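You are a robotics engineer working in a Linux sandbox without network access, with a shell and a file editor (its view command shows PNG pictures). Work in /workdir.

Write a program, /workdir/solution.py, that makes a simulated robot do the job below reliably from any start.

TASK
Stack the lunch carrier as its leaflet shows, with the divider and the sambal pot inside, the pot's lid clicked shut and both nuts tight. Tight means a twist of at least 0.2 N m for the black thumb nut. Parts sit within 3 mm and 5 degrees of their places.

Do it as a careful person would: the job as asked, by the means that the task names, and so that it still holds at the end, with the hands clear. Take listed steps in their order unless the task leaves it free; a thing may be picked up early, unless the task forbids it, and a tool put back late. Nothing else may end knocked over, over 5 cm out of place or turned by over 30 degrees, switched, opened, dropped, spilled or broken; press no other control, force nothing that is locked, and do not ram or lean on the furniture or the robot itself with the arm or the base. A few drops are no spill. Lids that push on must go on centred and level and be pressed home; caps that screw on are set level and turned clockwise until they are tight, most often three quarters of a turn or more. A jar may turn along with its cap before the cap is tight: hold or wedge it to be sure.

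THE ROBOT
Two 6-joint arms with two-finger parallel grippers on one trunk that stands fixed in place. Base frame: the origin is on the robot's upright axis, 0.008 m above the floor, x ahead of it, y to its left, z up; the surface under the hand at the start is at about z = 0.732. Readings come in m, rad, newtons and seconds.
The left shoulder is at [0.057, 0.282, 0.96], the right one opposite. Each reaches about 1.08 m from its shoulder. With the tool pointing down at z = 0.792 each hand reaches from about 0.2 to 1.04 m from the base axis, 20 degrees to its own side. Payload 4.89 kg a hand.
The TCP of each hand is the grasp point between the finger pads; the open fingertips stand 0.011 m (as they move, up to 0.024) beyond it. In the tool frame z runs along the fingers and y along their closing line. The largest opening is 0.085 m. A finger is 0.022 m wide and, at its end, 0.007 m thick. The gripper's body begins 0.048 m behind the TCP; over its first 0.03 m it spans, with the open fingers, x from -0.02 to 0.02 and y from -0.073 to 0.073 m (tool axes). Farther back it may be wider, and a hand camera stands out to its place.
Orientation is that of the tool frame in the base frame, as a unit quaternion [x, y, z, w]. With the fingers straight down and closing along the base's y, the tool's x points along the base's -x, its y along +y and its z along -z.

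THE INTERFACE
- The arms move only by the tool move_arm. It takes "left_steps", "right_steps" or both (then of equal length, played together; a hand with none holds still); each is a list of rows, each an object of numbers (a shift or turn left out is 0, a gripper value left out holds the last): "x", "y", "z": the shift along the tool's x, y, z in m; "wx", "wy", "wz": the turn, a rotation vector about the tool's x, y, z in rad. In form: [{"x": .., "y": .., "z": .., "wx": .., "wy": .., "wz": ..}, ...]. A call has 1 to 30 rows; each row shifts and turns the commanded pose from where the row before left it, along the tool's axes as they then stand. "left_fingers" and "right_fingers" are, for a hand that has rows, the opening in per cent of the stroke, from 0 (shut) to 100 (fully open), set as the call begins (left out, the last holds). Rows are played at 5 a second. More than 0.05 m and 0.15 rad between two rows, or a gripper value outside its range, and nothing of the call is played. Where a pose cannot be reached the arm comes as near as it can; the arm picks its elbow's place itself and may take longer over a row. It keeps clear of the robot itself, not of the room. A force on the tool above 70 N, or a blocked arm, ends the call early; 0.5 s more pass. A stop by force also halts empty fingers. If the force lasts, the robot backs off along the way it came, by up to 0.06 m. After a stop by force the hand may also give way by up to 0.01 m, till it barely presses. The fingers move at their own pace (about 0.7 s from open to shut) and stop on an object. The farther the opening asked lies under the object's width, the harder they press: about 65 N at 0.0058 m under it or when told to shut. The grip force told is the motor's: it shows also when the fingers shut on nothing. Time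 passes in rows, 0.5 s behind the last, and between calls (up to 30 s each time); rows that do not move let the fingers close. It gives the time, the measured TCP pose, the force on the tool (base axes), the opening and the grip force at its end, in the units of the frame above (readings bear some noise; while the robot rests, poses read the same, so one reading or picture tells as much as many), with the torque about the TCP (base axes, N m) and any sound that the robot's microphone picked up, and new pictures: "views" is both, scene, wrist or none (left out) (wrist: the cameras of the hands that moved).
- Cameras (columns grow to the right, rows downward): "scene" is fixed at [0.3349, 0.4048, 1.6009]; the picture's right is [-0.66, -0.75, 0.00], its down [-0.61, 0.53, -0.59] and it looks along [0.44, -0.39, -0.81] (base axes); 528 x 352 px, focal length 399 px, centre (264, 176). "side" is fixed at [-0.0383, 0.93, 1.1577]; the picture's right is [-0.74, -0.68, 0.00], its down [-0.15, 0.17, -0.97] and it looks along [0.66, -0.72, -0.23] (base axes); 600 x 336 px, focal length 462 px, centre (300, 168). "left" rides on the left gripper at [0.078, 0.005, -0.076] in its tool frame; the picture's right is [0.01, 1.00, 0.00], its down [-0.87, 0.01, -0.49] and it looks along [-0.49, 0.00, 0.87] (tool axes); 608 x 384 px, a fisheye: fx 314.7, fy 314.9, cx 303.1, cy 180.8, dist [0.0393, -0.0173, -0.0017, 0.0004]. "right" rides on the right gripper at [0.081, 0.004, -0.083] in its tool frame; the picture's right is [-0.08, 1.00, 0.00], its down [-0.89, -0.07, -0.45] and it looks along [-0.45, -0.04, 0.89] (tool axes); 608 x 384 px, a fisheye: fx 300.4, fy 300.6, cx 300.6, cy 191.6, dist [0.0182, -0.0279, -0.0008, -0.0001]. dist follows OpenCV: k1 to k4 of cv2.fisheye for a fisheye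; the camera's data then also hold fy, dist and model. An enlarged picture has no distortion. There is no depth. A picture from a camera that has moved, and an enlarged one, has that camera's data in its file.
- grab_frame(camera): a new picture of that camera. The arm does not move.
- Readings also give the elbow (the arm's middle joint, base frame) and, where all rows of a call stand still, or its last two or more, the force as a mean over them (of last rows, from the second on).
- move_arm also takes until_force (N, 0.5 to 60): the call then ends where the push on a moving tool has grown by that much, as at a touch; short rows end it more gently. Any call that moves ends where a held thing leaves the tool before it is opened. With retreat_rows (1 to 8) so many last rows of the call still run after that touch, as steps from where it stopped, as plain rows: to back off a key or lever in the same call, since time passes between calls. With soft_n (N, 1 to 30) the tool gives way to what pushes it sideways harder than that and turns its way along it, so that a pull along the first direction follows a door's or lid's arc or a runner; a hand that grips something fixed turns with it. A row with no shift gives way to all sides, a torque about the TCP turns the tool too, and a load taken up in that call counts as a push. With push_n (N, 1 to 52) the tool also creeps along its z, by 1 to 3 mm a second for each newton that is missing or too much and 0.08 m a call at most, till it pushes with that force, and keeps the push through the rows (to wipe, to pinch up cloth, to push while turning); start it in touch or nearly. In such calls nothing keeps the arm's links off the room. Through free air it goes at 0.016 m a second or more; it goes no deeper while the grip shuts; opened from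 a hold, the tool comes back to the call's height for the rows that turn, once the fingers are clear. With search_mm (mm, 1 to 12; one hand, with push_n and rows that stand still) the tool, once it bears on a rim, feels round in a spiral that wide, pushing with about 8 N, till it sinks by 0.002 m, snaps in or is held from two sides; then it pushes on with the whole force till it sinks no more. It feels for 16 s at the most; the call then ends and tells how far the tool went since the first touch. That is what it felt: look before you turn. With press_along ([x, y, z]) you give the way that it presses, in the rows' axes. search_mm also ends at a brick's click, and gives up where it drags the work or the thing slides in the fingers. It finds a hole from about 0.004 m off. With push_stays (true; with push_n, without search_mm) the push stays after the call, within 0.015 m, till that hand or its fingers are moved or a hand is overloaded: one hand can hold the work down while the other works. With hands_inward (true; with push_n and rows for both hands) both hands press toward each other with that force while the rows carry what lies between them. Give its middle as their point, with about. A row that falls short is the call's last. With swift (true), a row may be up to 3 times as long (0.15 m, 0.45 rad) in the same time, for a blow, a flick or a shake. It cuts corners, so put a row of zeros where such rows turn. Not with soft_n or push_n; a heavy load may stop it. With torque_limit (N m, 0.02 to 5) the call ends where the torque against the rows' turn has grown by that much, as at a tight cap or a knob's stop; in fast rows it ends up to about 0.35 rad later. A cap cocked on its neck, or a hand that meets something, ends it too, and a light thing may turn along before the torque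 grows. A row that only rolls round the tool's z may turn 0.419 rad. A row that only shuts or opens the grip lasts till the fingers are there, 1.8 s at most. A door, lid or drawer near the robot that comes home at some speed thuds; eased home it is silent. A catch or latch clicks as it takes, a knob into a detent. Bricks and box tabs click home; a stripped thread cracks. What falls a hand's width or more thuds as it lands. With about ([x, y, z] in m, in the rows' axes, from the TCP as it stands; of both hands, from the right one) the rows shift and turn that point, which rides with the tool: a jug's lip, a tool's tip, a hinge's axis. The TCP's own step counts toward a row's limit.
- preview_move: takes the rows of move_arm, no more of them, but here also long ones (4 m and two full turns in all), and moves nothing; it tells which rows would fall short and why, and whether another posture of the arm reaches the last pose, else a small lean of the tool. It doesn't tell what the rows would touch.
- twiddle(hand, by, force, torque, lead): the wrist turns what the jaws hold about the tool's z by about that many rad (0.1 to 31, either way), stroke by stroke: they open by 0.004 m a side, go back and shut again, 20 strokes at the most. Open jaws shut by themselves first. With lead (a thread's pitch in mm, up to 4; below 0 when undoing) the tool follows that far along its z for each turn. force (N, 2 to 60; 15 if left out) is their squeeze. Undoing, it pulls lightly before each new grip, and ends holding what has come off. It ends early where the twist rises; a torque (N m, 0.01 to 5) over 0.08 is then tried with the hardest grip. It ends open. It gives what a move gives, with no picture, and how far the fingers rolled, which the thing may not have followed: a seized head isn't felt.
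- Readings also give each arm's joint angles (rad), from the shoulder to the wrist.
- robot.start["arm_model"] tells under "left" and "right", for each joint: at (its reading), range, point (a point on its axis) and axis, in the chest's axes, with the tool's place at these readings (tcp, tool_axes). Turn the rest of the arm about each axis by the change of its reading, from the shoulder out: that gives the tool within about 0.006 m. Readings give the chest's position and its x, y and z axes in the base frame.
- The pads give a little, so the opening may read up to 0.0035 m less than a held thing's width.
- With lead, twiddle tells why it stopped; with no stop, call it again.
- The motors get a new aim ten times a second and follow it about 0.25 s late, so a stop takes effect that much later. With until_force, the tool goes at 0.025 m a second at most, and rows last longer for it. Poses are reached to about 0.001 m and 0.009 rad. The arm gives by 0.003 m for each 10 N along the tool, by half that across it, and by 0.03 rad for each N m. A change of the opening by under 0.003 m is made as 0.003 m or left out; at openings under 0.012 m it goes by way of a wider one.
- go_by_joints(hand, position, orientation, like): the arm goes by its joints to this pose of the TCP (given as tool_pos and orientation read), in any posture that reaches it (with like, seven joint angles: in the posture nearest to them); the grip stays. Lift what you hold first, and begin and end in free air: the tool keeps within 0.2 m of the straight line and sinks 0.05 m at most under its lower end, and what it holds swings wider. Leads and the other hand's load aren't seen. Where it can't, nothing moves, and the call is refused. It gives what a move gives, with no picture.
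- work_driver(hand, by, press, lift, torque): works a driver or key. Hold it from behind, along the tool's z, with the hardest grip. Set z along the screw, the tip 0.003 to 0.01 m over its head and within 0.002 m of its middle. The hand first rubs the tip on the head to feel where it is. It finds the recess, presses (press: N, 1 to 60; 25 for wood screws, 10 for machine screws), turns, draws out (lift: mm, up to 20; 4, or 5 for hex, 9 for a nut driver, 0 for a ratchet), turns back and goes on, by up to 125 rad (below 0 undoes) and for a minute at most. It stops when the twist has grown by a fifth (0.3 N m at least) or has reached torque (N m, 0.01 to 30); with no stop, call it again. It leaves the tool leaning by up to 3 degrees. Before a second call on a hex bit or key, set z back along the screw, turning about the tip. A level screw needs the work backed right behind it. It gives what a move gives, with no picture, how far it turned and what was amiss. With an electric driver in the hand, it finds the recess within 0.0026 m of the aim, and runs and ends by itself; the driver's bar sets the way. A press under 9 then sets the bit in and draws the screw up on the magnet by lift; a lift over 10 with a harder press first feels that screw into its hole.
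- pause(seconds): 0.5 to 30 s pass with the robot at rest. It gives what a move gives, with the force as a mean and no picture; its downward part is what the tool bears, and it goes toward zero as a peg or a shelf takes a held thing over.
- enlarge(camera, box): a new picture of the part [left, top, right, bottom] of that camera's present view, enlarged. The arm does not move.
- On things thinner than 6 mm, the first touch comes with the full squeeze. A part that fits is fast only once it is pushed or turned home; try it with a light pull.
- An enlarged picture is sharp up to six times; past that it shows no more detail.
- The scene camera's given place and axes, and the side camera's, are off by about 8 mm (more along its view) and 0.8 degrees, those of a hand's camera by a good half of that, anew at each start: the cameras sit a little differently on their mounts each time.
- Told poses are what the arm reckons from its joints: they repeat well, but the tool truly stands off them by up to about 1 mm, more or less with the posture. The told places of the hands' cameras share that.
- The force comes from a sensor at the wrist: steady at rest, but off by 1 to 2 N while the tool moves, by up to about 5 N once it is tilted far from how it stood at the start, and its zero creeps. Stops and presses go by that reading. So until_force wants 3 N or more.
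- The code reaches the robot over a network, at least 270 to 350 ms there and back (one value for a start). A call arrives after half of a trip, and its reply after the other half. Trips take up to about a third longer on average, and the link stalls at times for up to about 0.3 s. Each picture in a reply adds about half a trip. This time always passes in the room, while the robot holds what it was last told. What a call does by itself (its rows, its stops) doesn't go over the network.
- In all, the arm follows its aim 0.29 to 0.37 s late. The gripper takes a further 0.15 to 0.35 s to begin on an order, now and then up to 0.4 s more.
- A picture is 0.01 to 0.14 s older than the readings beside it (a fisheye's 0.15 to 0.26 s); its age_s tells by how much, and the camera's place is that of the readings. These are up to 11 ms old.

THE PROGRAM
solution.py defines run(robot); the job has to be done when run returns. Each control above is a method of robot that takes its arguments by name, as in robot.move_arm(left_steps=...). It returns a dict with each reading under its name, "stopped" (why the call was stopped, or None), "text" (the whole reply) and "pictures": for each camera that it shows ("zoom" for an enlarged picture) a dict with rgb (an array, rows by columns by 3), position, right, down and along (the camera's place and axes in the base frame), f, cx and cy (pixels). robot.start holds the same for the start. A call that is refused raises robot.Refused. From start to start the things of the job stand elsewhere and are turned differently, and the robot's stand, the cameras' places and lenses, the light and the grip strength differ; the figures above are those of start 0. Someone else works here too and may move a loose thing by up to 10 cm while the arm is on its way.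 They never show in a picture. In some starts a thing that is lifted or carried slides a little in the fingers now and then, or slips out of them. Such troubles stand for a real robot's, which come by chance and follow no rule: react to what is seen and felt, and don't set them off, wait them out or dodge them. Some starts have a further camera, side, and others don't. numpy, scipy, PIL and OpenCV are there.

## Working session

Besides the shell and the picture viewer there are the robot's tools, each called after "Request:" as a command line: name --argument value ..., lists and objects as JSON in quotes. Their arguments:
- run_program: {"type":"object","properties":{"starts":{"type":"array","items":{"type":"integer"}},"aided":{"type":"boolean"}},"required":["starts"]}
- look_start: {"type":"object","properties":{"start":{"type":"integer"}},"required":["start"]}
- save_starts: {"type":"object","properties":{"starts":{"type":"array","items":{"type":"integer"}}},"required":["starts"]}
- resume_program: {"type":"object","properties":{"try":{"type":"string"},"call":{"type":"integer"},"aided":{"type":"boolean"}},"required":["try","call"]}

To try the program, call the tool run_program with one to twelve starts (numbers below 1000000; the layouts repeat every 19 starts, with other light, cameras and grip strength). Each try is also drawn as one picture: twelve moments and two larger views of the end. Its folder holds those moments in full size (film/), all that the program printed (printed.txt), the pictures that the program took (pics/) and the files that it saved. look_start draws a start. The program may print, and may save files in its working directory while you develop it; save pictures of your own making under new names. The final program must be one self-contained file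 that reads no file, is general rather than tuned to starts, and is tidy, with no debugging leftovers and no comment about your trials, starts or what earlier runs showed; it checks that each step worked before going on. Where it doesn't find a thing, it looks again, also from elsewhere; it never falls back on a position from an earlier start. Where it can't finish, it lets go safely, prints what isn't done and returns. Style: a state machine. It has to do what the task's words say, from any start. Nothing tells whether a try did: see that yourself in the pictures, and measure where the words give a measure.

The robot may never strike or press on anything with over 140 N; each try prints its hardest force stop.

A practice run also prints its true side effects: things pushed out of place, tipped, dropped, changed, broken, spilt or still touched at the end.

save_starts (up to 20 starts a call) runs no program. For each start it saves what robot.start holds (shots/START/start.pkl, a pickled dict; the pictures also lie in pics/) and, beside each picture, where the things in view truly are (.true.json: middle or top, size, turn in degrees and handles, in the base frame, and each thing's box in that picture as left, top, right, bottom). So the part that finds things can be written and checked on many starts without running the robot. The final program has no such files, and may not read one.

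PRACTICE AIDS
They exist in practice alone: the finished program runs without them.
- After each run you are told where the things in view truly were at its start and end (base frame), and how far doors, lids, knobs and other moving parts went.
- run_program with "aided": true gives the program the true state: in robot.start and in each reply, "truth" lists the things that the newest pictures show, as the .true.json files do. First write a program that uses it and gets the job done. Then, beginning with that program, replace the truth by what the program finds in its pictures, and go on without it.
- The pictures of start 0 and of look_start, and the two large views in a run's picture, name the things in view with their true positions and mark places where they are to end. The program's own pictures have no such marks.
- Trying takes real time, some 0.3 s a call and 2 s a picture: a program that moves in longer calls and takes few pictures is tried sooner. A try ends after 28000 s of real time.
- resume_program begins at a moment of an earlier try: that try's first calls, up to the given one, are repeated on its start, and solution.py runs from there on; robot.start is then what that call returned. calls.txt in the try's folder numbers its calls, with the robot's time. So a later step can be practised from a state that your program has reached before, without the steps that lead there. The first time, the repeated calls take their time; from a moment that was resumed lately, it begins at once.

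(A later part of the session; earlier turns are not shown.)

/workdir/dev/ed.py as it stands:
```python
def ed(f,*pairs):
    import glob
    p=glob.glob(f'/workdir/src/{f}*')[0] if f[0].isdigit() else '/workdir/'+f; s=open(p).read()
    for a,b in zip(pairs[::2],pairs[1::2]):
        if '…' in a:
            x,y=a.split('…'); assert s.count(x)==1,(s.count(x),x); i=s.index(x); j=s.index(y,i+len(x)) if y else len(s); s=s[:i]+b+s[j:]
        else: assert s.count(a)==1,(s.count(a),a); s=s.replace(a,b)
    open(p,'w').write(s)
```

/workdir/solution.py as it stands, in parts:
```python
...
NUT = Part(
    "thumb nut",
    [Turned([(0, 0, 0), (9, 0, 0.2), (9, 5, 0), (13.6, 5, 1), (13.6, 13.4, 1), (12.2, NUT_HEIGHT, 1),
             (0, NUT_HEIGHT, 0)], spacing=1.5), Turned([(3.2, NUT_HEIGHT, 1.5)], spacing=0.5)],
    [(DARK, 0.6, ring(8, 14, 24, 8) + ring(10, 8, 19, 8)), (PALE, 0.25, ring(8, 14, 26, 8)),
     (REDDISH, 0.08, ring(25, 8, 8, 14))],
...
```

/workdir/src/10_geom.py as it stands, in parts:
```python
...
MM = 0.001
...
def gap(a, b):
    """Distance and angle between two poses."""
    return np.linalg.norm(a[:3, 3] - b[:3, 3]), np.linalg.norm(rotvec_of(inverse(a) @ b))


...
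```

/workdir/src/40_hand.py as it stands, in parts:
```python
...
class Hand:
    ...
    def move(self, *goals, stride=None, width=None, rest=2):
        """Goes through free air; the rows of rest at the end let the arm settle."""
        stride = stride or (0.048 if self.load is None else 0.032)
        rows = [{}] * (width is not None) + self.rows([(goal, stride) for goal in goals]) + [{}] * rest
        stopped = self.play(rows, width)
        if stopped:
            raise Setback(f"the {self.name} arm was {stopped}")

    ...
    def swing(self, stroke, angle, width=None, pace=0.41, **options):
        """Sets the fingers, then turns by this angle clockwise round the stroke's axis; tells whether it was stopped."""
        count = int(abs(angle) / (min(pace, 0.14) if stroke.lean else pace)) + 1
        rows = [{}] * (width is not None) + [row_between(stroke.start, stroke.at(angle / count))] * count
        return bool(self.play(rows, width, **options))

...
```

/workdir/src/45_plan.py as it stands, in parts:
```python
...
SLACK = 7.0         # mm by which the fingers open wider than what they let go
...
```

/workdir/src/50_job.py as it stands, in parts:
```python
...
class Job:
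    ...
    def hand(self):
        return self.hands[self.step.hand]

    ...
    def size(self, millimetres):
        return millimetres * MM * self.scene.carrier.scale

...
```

```bash
cd /workdir && cat src/40_hand.py src/45_plan.py
```

```text
# ---------------------------------------------------------------- an arm with its gripper and camera

class Setback(Exception):
    """Something didn't go as planned; `state` is where the job takes it up again."""

    def __init__(self, reason, state=None):
        super().__init__(reason)
        self.state = state


def row_between(a, b):
    step = inverse(a) @ b
    return dict(zip(("x", "y", "z", "wx", "wy", "wz"), np.r_[step[:3, 3], rotvec_of(step)].round(8).tolist()))


SIDE_ROOM = {"left": 0.46, "right": 0.34}    # how far out a wrist goes without need; the right one is near a wall


class Hand:
    def __init__(self, robot, name):
        self.robot, self.name = robot, name
        self.side = 1 if name == "left" else -1
        self.read(robot.start)
        self.lens = robot.start["pictures"][name]
        self.bracket = inverse(self.pose) @ View(self.lens).told
        self.shoulder = np.add(robot.start["chest position"], robot.start["arm_model"][name]["point"][0])
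        self.mount = np.eye(4)
        self.load = None    # what it holds, as a body in the tool's axes
        self.heard = ""
        self.unloaded, self.untwisted = self.force, self.torque

    def read(self, reply):
        def reading(key):
            return reply[f"{self.name}_{key}"]

        self.reply = reply
        self.pose = frame(reading("tool_pos"), Rotation.from_quat(reading("orientation")).as_matrix())
        self.opening, self.grasp = max(reading("opening"), 0.0), reading("grasp_force")
        self.force, self.torque = np.array(reading("force")), np.array(reading("wrist_torque"))

    @property
    def held(self):
        return self.load.at(self.pose @ self.load.pose)

    @property
    def grips_something(self):
        return self.opening > 1.2 * MM and self.grasp > 0.8

    @property
    def borne(self):
        """The force that has come on the tool since it last set out to feel for something."""
        return self.force - self.unloaded

    def touch_points(self):
        """Points on the tip of the open finger that has just met something."""
        side = -np.sign((self.torque - self.untwisted) @ self.pose[:3, 0])
        return apply(self.pose, [(x, side * (self.opening / 2 + 5 * MM), fingertip(self.opening)) for x in (-0.01, 0.01)])

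    def blocks(self, opening=None):
        """Boxes round the hand as it is, with its load, or round the bare hand at another opening."""
        blocks = hand_blocks(opening or self.opening, self.bracket)
        if self.load and not opening:
            corners = self.load.corners() / MM
            blocks.append(Block(corners.min(axis=0), corners.max(axis=0), lines=[]))
        return blocks

    def field(self, carrier):
        """The corners of the rectangle in which this hand looks for things."""
        near, far = carrier.position[1] + np.sort([0.54 * self.side, -0.28 * self.side])
        return np.array([0.34, near]), np.array([1.12, far])

    def overhang(self, pose, needed=(0, 0, 0)):
        """How far the wrist stands farther out than both its side room and the point where it is needed."""
        return max(self.side * wrist_of(pose)[1] - max(SIDE_ROOM[self.name], self.side * needed[1]), 0)

    def kept_in(self, pose, needed=(0, 0, 0)):
        return self.drawn_in(shifted(pose, -self.side * self.overhang(pose, needed) * Y))

    def wrist_joints(self, pose):
        """The places of the wrist's two bends with the tool at this pose, and the axis of the elbow."""
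        way = wrist_of(pose) - self.shoulder
        bearing = np.arctan2(way[1], way[0]) + self.side * np.arcsin(min(0.135 / np.hypot(*way[:2]), 1))
        across = np.array([-np.sin(bearing), np.cos(bearing), 0])
        return wrist_of(pose), wrist_of(pose) - 0.1 * unit(np.cross(pose[:3, 2], across)), across

    def spine(self, pose):
        """Points along the middle of the gripper's body and of the wrist."""
        outer, inner, _ = self.wrist_joints(pose)
        return np.vstack([np.linspace(apply(pose, -0.12 * Z), outer, 4), np.linspace(outer, inner, 3)])

    def reaches(self, pose):
        """Whether the upper arm and the forearm span the way to this pose, with the wrist's roll in its range."""
        _, inner, across = self.wrist_joints(pose)
        span = inner - self.shoulder
        return np.linalg.norm(span - across * (span @ across)) < 0.805 and abs(hand_yaw(pose)) < 2.3

    def drawn_in(self, pose):
        """The pose, moved toward the shoulder as far as is needed to reach it."""
        inward = 5 * MM * unit((self.shoulder - pose[:3, 3]) * [1, 1, 0])
        for _ in range(80):
            if self.reaches(pose):
                break
            pose = shifted(pose, inward)
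        return pose

    def play(self, rows, width=None, **options):
        """Plays rows of move_arm; tells why they were cut short, if they were."""
        if width is not None:
            options[f"{self.name}_fingers"] = float(np.clip(100 * width / 0.085, 0, 100))
        for first in range(0, len(rows), 30):
            self.read(self.robot.move_arm(**{f"{self.name}_steps": rows[first:first + 30]}, **options))
            self.heard += self.reply.get("heard") or ""
            if self.reply["stopped"]:
                break
        return self.reply["stopped"]

    def rows(self, legs):
        """The rows that lead through the legs, each a goal and the longest stride toward it."""
        rows, start = [], self.pose
        for goal, stride in legs:
            poses = between(start, goal, stride)
            rows += map(row_between, poses, poses[1:])
            start = goal
        return rows

    def move(self, *goals, stride=None, width=None, rest=2):
        """Goes through free air; the rows of rest at the end let the arm settle."""
        stride = stride or (0.048 if self.load is None else 0.032)
        rows = [{}] * (width is not None) + self.rows([(goal, stride) for goal in goals]) + [{}] * rest
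        stopped = self.play(rows, width)
        if stopped:
            raise Setback(f"the {self.name} arm was {stopped}")

    def feel(self, *legs, force=4.0):
        """Goes slowly until the tool meets something; tells whether it did."""
        self.unloaded, self.untwisted = self.force, self.torque
        return bool(self.play(self.rows(legs), until_force=force))

    def bear_down(self, push):
        """Bears with about this push on what the tool has felt; tells whether it got the push."""
        for attempt in range(6):
            if self.borne[2] > 0.8 * push or attempt and self.borne[2] < 0.2 * push:
                break
            self.move(shifted(self.pose, (self.borne - push * Z) * [0.15, 0.15, 0.4] * MM))
        return self.borne[2] > 0.6 * push

    def swing(self, stroke, angle, width=None, pace=0.41, **options):
        """Sets the fingers, then turns by this angle clockwise round the stroke's axis; tells whether it was stopped."""
        count = int(abs(angle) / (min(pace, 0.14) if stroke.lean else pace)) + 1
        rows = [{}] * (width is not None) + [row_between(stroke.start, stroke.at(angle / count))] * count
        return bool(self.play(rows, width, **options))

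    def twist_about(self, point):
        """The torque that the tool feels about the upright through this point."""
        return self.torque[2] + np.cross(self.pose[:3, 3] - point, self.force)[2]

    def set_fingers(self, width):
        self.play([{}], width)

    def grip(self, width, squeezes, firm=2.2):
        """Closes on a thing in steps until the grip's force passes `firm`; tells whether the thing is held."""
        for squeeze in squeezes:
            if squeeze < np.inf:
                self.set_fingers(width + 2.5 * MM)
            self.set_fingers(max(width - squeeze * MM, 0))
            if self.grasp > firm:
                break
        return self.grips_something

    def view_from(self, pose, picture=None):
        """The camera's view with the tool at this pose; without a picture, only to tell what it would show."""
        view = View(picture or self.lens, self.mount)
        if picture is None:
            view.pose = pose @ self.bracket @ self.mount
        hide_gripper(view, pose, self.opening)
        view.record = (self.name, pose, self.opening)  #DEV
        return view

    def look(self):
        view = self.view_from(self.pose, self.robot.grab_frame(camera=self.name)["pictures"][self.name])
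        if self.load is not None:
            view.hide(self.held.corners())
        return view

    def enlarged(self, points):
        """An enlarged picture of as many of these points as the camera sees."""
        view = self.view_from(self.pose)
        pixels = view.project(points)
        low = np.clip(pixels.min(axis=0), 0, view.size - 60)
        high = np.clip(pixels.max(axis=0), low + 60, view.size)
        return self.robot.enlarge(camera=self.name, box=[int(edge) for edge in (*low, *high)])["pictures"]["zoom"]

    def zoom(self, points):
        return self.view_from(self.pose, self.enlarged(points))


# ---------------------------------------------------------------- planning ways, views and grips

SLACK = 7.0         # mm by which the fingers open wider than what they let go
APPROACH = 0.045    # the straight last part of the way to a grip


def clearance(blocks, poses, cloud, least=20.0):
    """The least distance (mm, up to `least`) between a cloud of points and the hand's boxes at any of these poses."""
    corners = np.vstack([block.corners() for block in blocks])
    low, high = corners.min(axis=0), corners.max(axis=0)
    for pose in poses:
        local = apply(inverse(pose), cloud) / MM
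        local = local[np.all((local > low - least) & (local < high + least), axis=1)]
        least = min(block.distances(local).min(initial=least) for block in blocks)
    return least


def route(hand, goal, cloud):
    """Waypoints to a goal: straight where that is free, else up, across and down."""
    def above(pose, z):
        heights = [height for height in (pose[2, 3] + 0.06, z) if pose[2, 3] < height <= z]
        return [pose] + [hand.drawn_in(at_height(pose, height)) for height in heights]

    blocks = hand.blocks()
    for z in np.arange(min(hand.pose[2, 3], goal[2, 3], 1.1), 1.12, 0.012):
        up, down = above(hand.pose, z), above(goal, z)
        if clearance(blocks, between(up[-1], down[-1], 0.015), cloud) > 13:
            break
    corners = [side[-1:] * (len(side) > 1) for side in (up, down)]
    return up[1:] + corners[0] + corners[1] + down[::-1]


def viewpoints(hand, marks, facing, cloud, distance):
    """Two poses, turned like `facing` and well apart, from which the camera sees most of the marks."""
    middle, blocks, options = marks.mean(axis=0), hand.blocks(), []
    for ahead in (0.35, 0.2, 0.5, 0.05, 0.65):
        for aside in (-0.28, 0.28, 0, -0.52, 0.52, -0.72, 0.72):
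            sight = hand.bracket[:3, 3] + distance * unit([-np.tan(ahead), np.tan(aside), 1])
            pose = hand.kept_in(shifted(facing, middle - apply(facing, sight)), middle - 0.04 * hand.side * Y)
            while clearance(blocks, between(pose, shifted(pose, 0.1 * Z), 0.03), cloud) < 18:
                pose = hand.drawn_in(shifted(pose, 0.01 * Z))
            view = hand.view_from(pose)
            seen = view.shows(view.project(marks), 12)
            if hand.load is not None:
                seen &= ~hand.load.at(pose @ hand.load.pose).covers(marks, view.eye)
            worth = seen.mean() - 0.1 * abs(ahead - 0.35) - 0.3 * max(abs(aside) - 0.28, 0)
            options.append((worth - 0.5 * np.linalg.norm(view.eye - middle), unit(view.eye - middle), pose))
    pair = max(((a, b) for a in options for b in options),
               key=lambda pair: pair[0][0] + pair[1][0] + 1.5 * min(np.linalg.norm(pair[0][1] - pair[1][1]), 0.45))
    return sorted((option[2] for option in pair), key=lambda pose: gap(pose, hand.pose)[0])


def crowding(room):
    """The cost of working with so many millimetres of room."""
    return np.inf if room < 1 else (max(10 - room, 0) / 6) ** 2


def best_seat(hand, step, carrier, in_hand, cloud):
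    """The cost and the yaw of the handiest way to set down a part that lies in the hand like this."""
    blocks = hand.blocks((step.part.width * carrier.scale + SLACK) * MM)
    seat = step.seat + 0.5 * step.proud * Z
    best = np.inf, 0.0
    for yaw in np.radians(np.arange(0, 360, 10 if step.part.is_round else 180)):
        tool = upright(carrier.point(seat), yaw_of(carrier.pose) + yaw) @ inverse(in_hand)
        over = shifted(tool, (ROD_TOP + 10 - seat[2]) * MM * carrier.scale * Z)
        cost = 0.06 * hand_yaw(tool) ** 2 + (0 if hand.reaches(over) else 1 + 50 * gap(over, hand.drawn_in(over))[0])
        if cost < best[0] and hand.reaches(tool):
            best = min(best, (cost + crowding(clearance(blocks, between(tool, over, 0.02), cloud)), yaw))
    return best


def grip_pose(part, body, middle, yaw, lean):
    """The tool's pose for a grip; with a lean, the lower corners of the pads go no deeper than without."""
    depth = (part.depth * body.scale - 9 * abs(np.sin(lean))) / np.cos(lean) * MM
    beyond = fingertip(part.width * MM * body.scale)
    return body.pose @ hand_pose(np.multiply(middle, MM * body.scale), yaw, lean) @ frame((depth - beyond) * Z)


def grips(part, body):
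    """The ways to take a part: a cost, the tool's pose, and a label shared by those that set it down alike."""
    lying = body.at(body.pose @ inverse(part.stance_at(body.scale)))
    for index, (middle, yaw, cost) in enumerate(part.holds):
        for lean in (0, 0.15, 0.3, 0.45, 0.53, 0.6, -0.3):
            tool = grip_pose(part, lying, middle, yaw, lean)
            awkward = 0.8 * abs(lean) + 0.06 * hand_yaw(tool) ** 2 + 3 * tool[2, 1] ** 2
            yield cost + awkward, tool, (0 if part.is_round else index, lean)


def access_cost(hand, blocks, tool, table, cloud):
    """The cost of bringing the hand's boxes to this pose along the tool's axis, clear of the table and the cloud."""
    before, wrist = tool @ frame(-APPROACH * Z), hand.spine(tool)[-3:]
    corners = np.vstack([block.corners() for block in blocks]) * MM
    if (not all(hand.reaches(pose) for pose in (tool, before, shifted(tool, APPROACH * Z)))
            or np.any(apply(tool, corners)[:, 2] < table + np.clip(-0.45 * corners[:, 2], -9 * MM, 15 * MM))
            or wrist[:, 2].min() < table + 0.08 or np.linalg.norm(cloud[:, None] - wrist, axis=2).min() < 0.06):
        return np.inf
    return 20 * hand.overhang(before, tool[:3, 3]) + crowding(clearance(blocks, between(tool, before, 0.02), cloud))


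def best_grip(hand, part, body, table, cloud, seat_cost=lambda in_hand: 0.0):
    """The cost and the tool's pose of the grip that leaves most room, both here and where the part is to go."""
    blocks = hand.blocks((part.width * body.scale + part.gape) * MM)
    best, seat_costs = (np.inf, None), {}
    for cost, tool, label in sorted(grips(part, body), key=lambda grip: grip[0]):
        cost += 20 * hand.overhang(hand_pose(tool[:3, 3]), body.position)
        if cost < best[0]:
            cost += access_cost(hand, blocks, tool, table, cloud)
        if cost < best[0] and label not in seat_costs:
            seat_costs[label] = seat_cost(inverse(tool) @ body.pose)
        if cost < best[0] and cost + seat_costs[label] < best[0]:
            best = cost + seat_costs[label], tool
    return best


def foot_of(body):
    """The point under a body's middle at the height of its lowest corner."""
    corners = body.corners()
    return np.r_[corners.mean(axis=0)[:2], corners[:, 2].min()]


def best_righting(hand, part, body, places, table, cloud):
    """How to turn a fallen part up by a right angle, in that the hand leans from one side over to the other.

    Gives the cost, the tool's pose for the grip, and the part's pose when it is set down at one of the places."""
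    blocks = hand.blocks((part.width * body.scale + part.gape) * MM)
    depth = part.depth * body.scale * MM
    upside_down = tilt_of(body.pose) > 2.2
    bearing = np.arctan2(body.pose[1, 2], body.pose[0, 2])
    yaws = bearing + np.arange(0, 6.2, np.pi / 6 if tilt_of(body.pose) > 3 else np.pi)
    best = np.inf, None, None
    for yaw, lean in product(yaws, np.arange(-1.05, 0.71, 0.175)):
        middle = body.point(part.holds[0][0])
        middle[2] = max(middle[2], foot_of(body)[2] + depth * np.cos(lean) + (9 * abs(np.sin(lean)) + 2) * MM)
        tool = hand_pose(middle, yaw, lean) @ frame((depth - fingertip(part.width * body.scale * MM)) * Z)
        in_hand = inverse(tool) @ body.pose
        needed = np.arctan2(-in_hand[0, 2], -in_hand[2, 2])
        needed -= upside_down * np.copysign(np.pi / 2, needed)
        last = round(float(np.clip(needed, -1.0, 0.62)), 2)
        cost = 0.06 * hand_yaw(tool) ** 2 + 0.3 * (lean ** 2 + last ** 2) + 15 * (needed - last) ** 2
        if abs(needed - last) > 0.45 or cost >= best[0]:
            continue
        cost += access_cost(hand, blocks, tool, table, cloud)
        for place, turned in product(places, np.arange(-1.8, 1.9, 0.6)):
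            if cost + 0.06 * turned ** 2 < best[0]:
                rest = hand_pose((0, 0, 0), turned, last) @ in_hand
                rest = shifted(rest, place - foot_of(body.at(rest)))
                total = cost + 0.06 * turned ** 2 + access_cost(hand, blocks, rest @ inverse(in_hand), table, cloud)
                if total < best[0]:
                    best = total, tool, rest
    return best


def best_drag(hand, body, table, cloud):
    """The tool's pose with shut fingers on top of a body, and the way that leads the body into the open."""
    points, home = body.cloud()[::3], unit((hand.shoulder - body.position) * [1, 1, 0])
    near = np.vstack([cloud[np.linalg.norm(cloud - body.position, axis=1) < 0.2], hand.shoulder])

    def room(way):
        return min(np.linalg.norm(near[:, None] - points - way, axis=2).min(), 0.04)

    way = max(circle_of(0, 0.04), key=lambda way: room(way) + room(way / 4) + 0.3 * way @ home)
    top = np.r_[foot_of(body)[:2], points[:, 2].max()]
    tools = [hand_pose(top, yaw, lean) @ frame((-9 * MM * np.sign(lean), 0, -fingertip(0)))
             for lean in (0, 0.3, 0.6) for yaw in (0, -0.5, 0.5, -1, 1, -1.6, 1.6)]
    costs = [sum(access_cost(hand, hand.blocks(0.1 * MM), shifted(tool, by), table, cloud) for by in (0 * way, way))
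             for tool in tools]
    return tools[np.argmin(costs)] if min(costs) < np.inf else None, way


def best_meeting(giver, taker, table, cloud, seat_cost):
    """The poses in which one hand offers the divider, slanting with its top edge up, and the other takes it."""
    roll = turn(-np.copysign(np.pi / 4, giver.load.pose[1, 2]) * X)
    best = np.inf, None, None
    for yaw in np.arange(-2.2, 2.21, 0.275):
        offer = hand_pose((0.56, 0, 1.02), yaw) @ roll
        aside = giver.side * wrist_of(offer)[1]
        if aside > 0.06 and giver.reaches(offer):
            near = np.vstack([cloud, Body(giver.blocks(giver.opening + SLACK * MM), offer).cloud()])
            cost, grip = best_grip(taker, DIVIDER, giver.load.at(offer @ giver.load.pose), table, near, seat_cost)
            if cost - 5 * aside < best[0]:
                best = cost - 5 * aside, offer, grip
    return best[1:]


@dataclass
class Stroke:
    """A clockwise turn of the tool, from a pose, round the upright through a point."""
    start: np.ndarray
    axis: np.ndarray
    angle: float
    lean: float

    def at(self, angle):
        return frame(self.axis) @ turn(-angle * Z) @ frame(-self.axis) @ self.start

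    def angle_of(self, pose):
        return wrap(hand_yaw(self.start) - hand_yaw(pose))

    def moved(self, by):
        return replace(self, start=shifted(self.start, by), axis=self.axis + by)


def best_stroke(hand, nut, cloud):
    """The cost and the course of the longest, most upright stroke round a nut on its seat."""
    blocks = hand.blocks((NUT.width * nut.scale + SLACK) * MM)
    best = np.inf, None
    for lean in (0, 0.1, 0.2, 0.35, 0.5):
        poses = []
        for yaw in np.arange(2.2, -2.2, -0.075):
            pose = grip_pose(NUT, nut, 12 * Z, yaw, lean)
            free = hand.reaches(shifted(pose, 0.025 * Z)) and clearance(blocks, [pose], cloud) > 4
            poses = poses + [pose] if free else []
            if len(poses) > 6 and 2 * lean + 10 / len(poses) < best[0]:
                best = 2 * lean + 10 / len(poses), Stroke(poses[0], nut.position, 0.075 * (len(poses) - 1), lean)
    return best


def best_hold(hand, carrier, cloud, turner, stroke):
    """The cost and the tool's pose with which shut fingers bear on the green lid, well clear of the turning hand."""
    blocks, options = hand.blocks(0.1 * MM), []
    local = carrier.local(cloud)
    cloud = cloud[(local[:, 2] > LID_TOP + 2) | (np.linalg.norm(local[:, :2], axis=1) > 66)]
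    turning = [stroke.at(angle) for angle in np.linspace(0, stroke.angle, 5)]
    swept = np.vstack([Body(turner.blocks(0.035), pose).cloud()[::3] for pose in turning])
    spine = np.vstack([turner.spine(pose) for pose in turning])
    places = carrier.point(circle_of(LID_TOP * Z, 48, 18))
    for place, yaw, lean in product(places, np.arange(0.3, 1.9, 0.3), np.arange(0.35, 1.15, 0.15)):
        pose = hand_pose(place, -hand.side * yaw, lean) @ frame((-9 * MM, 0, -fingertip(0)))
        apart = np.linalg.norm(hand.spine(pose)[:, None] - spine, axis=2).min()
        if apart > 0.15 and hand.reaches(shifted(pose, 0.03 * Z)):
            options.append((lean + (max(0.2 - apart, 0) / 0.05) ** 2 + 20 * hand.overhang(pose), pose))
    best = np.inf, None
    for cost, pose in sorted(options, key=lambda option: option[0]):
        if cost < best[0]:
            way = [pose, shifted(pose, 0.015 * Z), shifted(pose, 0.015 * Z) @ frame(-0.04 * Z)]
            cost += crowding(clearance(blocks, way, cloud)) + crowding(clearance(blocks, way, swept, 40) / 2 - 10)
        if cost < best[0]:
            best = cost, pose
    return best
```

```bash
cd /workdir && . dev/env && python - <<'E'
from ed import ed
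ed('50','''        hand.swing(self.stroke, -turned, self.size(NUT.width) + SLACK * MM)
''','''        hand.swing(self.stroke, -turned, self.size(NUT.width) + SLACK * MM)
        if gap(hand.pose, self.stroke.start)[0] > MM:
            hand.move(self.stroke.start)
''')
E
cat dev/t_plan.py; cat dev/fake.py | head -80; cat dev/t_leaf.py; cat dev/build.py
```

```text
exec(open('/workdir/dev/lib.py').read())
TT=json.load(open('dev/truth.json'));NM=['blue divider','yellow tin','sambal pot','orange lid','red tin','green lid','carrying handle','nut0','nut1']
class R: start=pickle.load(open('shots/0/start.pkl','rb'))
H={n:Hand(R,n) for n in('left','right')}
for L in list(TT)[int(sys.argv[1])::2]:
    T=TT[L];sc=true_scale(T);car=Body(GREEN_TIN.solids,true_pose(T,'green tin'),sc);S=leaflet()
    B=[Body(s.part.solids,true_pose(T,n),sc) for s,n in zip(S,NM)];line=f'{L:>2} {car.position[:2]}';t=time.time()
    for i,s in enumerate(S):
        cloud=np.vstack([Body(GREEN_TIN.solids+[x for d in S[:i] for x in d.solids],car.pose,sc).cloud()]+[b.cloud() for b in B[i+1:]])
        c,tool=best_grip(H[s.hand],s,B[i],car,cloud)
        line+=f' |{c:.1f}'+('' if tool is None else f' y{hand_yaw(tool):.1f}'+(f' l{np.pi-tilt_of(tool):.2f}' if tool[2,2]>-.999 else ''))
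        if s.part is NUT:
            for h in H.values():
                c,st=best_stroke(h,Body(NUT.solids,frame(car.point(s.seat)),sc),cloud); line+=f' {h.name[0].upper()}{len(st)}'+(f'/{np.pi-tilt_of(st[0]):.1f}' if st else '')
    print(line,round(time.time()-t))
"""dry run of the end phase against a crude fake robot (catches coding errors only)"""
exec(open('/workdir/dev/lib.py').read())
def enter(j,s): print(s.name,end=' ')
class Fake:
    Refused=KeyError
    def __init__(s):
        s.start=pickle.load(open('shots/0/start.pkl','rb'));s.r=dict(s.start);s.n=0;s.ang=0
    def move_arm(s,**k):
        s.n+=1;r=s.r=dict(s.r,stopped=None,time=s.r['time']+1)
        for h in('left','right'):
            if h+'_steps' not in k: continue
            P=frame(r[h+'_tool_pos'],Rotation.from_quat(r[h+'_orientation']).as_matrix());z=P[2,3]
            if h+'_fingers' in k: r[h+'_opening']=max(k[h+'_fingers']*.00085,.02);r[h+'_grasp_force']=50*(k[h+'_fingers']==0)
            for w in k[h+'_steps']:
                v=np.array([w.get(a,0) for a in("x","y","z","wx","wy","wz")],float);P=P@twist(v)
                assert np.linalg.norm(v[:3])<=.05 and np.linalg.norm(v[3:])<=(.15 if v[:5].any() else .419),v
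                if j.hold is not None and h==j.step.hand and v[5]>0: s.ang+=v[5]
            r[h+'_wrist_torque']=[0,0,max(s.ang-40,0)*.2*(r[h+'_grasp_force']>0)]
            if j.hold is None and s.ang>41: s.ang=30
            r[h+'_force']=[0,0,r[h+'_force'][2]+(z-P[2,3])*2000*(0<z-P[2,3]<.01)]
            if 'until_force' in k and r[h+'_grasp_force']: r['stopped']='x'
            r[h+'_tool_pos']=P[:3,3];r[h+'_orientation']=Rotation.from_matrix(P[:3,:3]).as_quat()
        return r
TT=json.load(open('dev/truth.json'))
for L in sys.argv[1:]:
    T=TT[L];j=Job(Fake());sc=j.scene;sc.carrier=Body(GREEN_TIN.solids,true_pose(T,'green tin'),true_scale(T));sc.done,sc.to_do=sc.to_do[:8],sc.to_do[8:]
    def look(proud):
        j.seat=upright(sc.carrier.point(j.step.seat),0);b=Body(NUT.solids,shifted(j.seat,(.0003,0,.006*(proud>0))));b.match=.8;return b
    j.look_at_seat=look;look(0);h=j.hand;h.set_fingers(0);h.load=Body(NUT.solids,inverse(hand_pose(.03*Z)));h.move(j.over_seat(30));j.run(State.INSERT);print(j.robot.n)
from lib import *
import lib
for s,r in fresh_runs().items():
    sw,car=sweeps_of(r);out=[]
    lib.log=lambda *a:out.append(a)
    j=Job.__new__(Job);j.scene=Scene();j.scene.carrier=car;j.sweeps=sw;j.setbacks=Counter();j.hands={}
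    for n in sw: h=Hand.__new__(Hand);h.name=n;h.side=1 if n=='left' else -1;j.hands[n]=h
    j.read_leaflet();T=[t for k,v in sorted(devdata(r)['truth'].items()) if k<45 for t in v];res=''
    for p,g in j.scene.guesses.items():
        tr=np.array([t['centre'] for t in T if p.name in t['name']]);n=1+(p is NUT)
        ok=[np.linalg.norm(tr[:,:2]-b.position[:2],axis=1).min()<.015 for b in g]
        res+=f" {p.name[:3]} {g[n-1].match:.2f}/{g[n].match if len(g)>n else 0:.2f}"+('' if all(ok[:n]) else ' WRONG')
    print(s,f'{j.scene.leaflet.match:.2f} n{out[0][1]} {out[0][2]:.2f}',j.scene.to_do[1].part.name[:3],res.replace('0.','.'),flush=True)
"""build.py final | build.py dev [extra.py] [resume RUNDIR CALL]"""
import sys,glob,pickle,base64
a=sys.argv[1:];s=''.join(open(f).read() for f in sorted(glob.glob('/workdir/src/*.py')))
if a[0]=='final': s=''.join(l for l in s.splitlines(True) if '#DEV' not in l)
else:
    s+=open('/workdir/dev/harness.py').read()
    for f in a:
        if f.endswith('.py'): s+=open(f).read()
    if 'resume' in a:
        d,c=a[a.index('resume')+1:][:2]; S=pickle.load(open(f'/workdir/runs/{d}/dev.pkl','rb'))['states'][int(c)]
        s+=f'\nRESUME=({c},{base64.b64encode(pickle.dumps(S))!r})\n'; print(S['state'],S['done'])
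compile(s,'s','exec');open('/workdir/solution.py','w').write(s);print(len(s.splitlines()),'lines')
```

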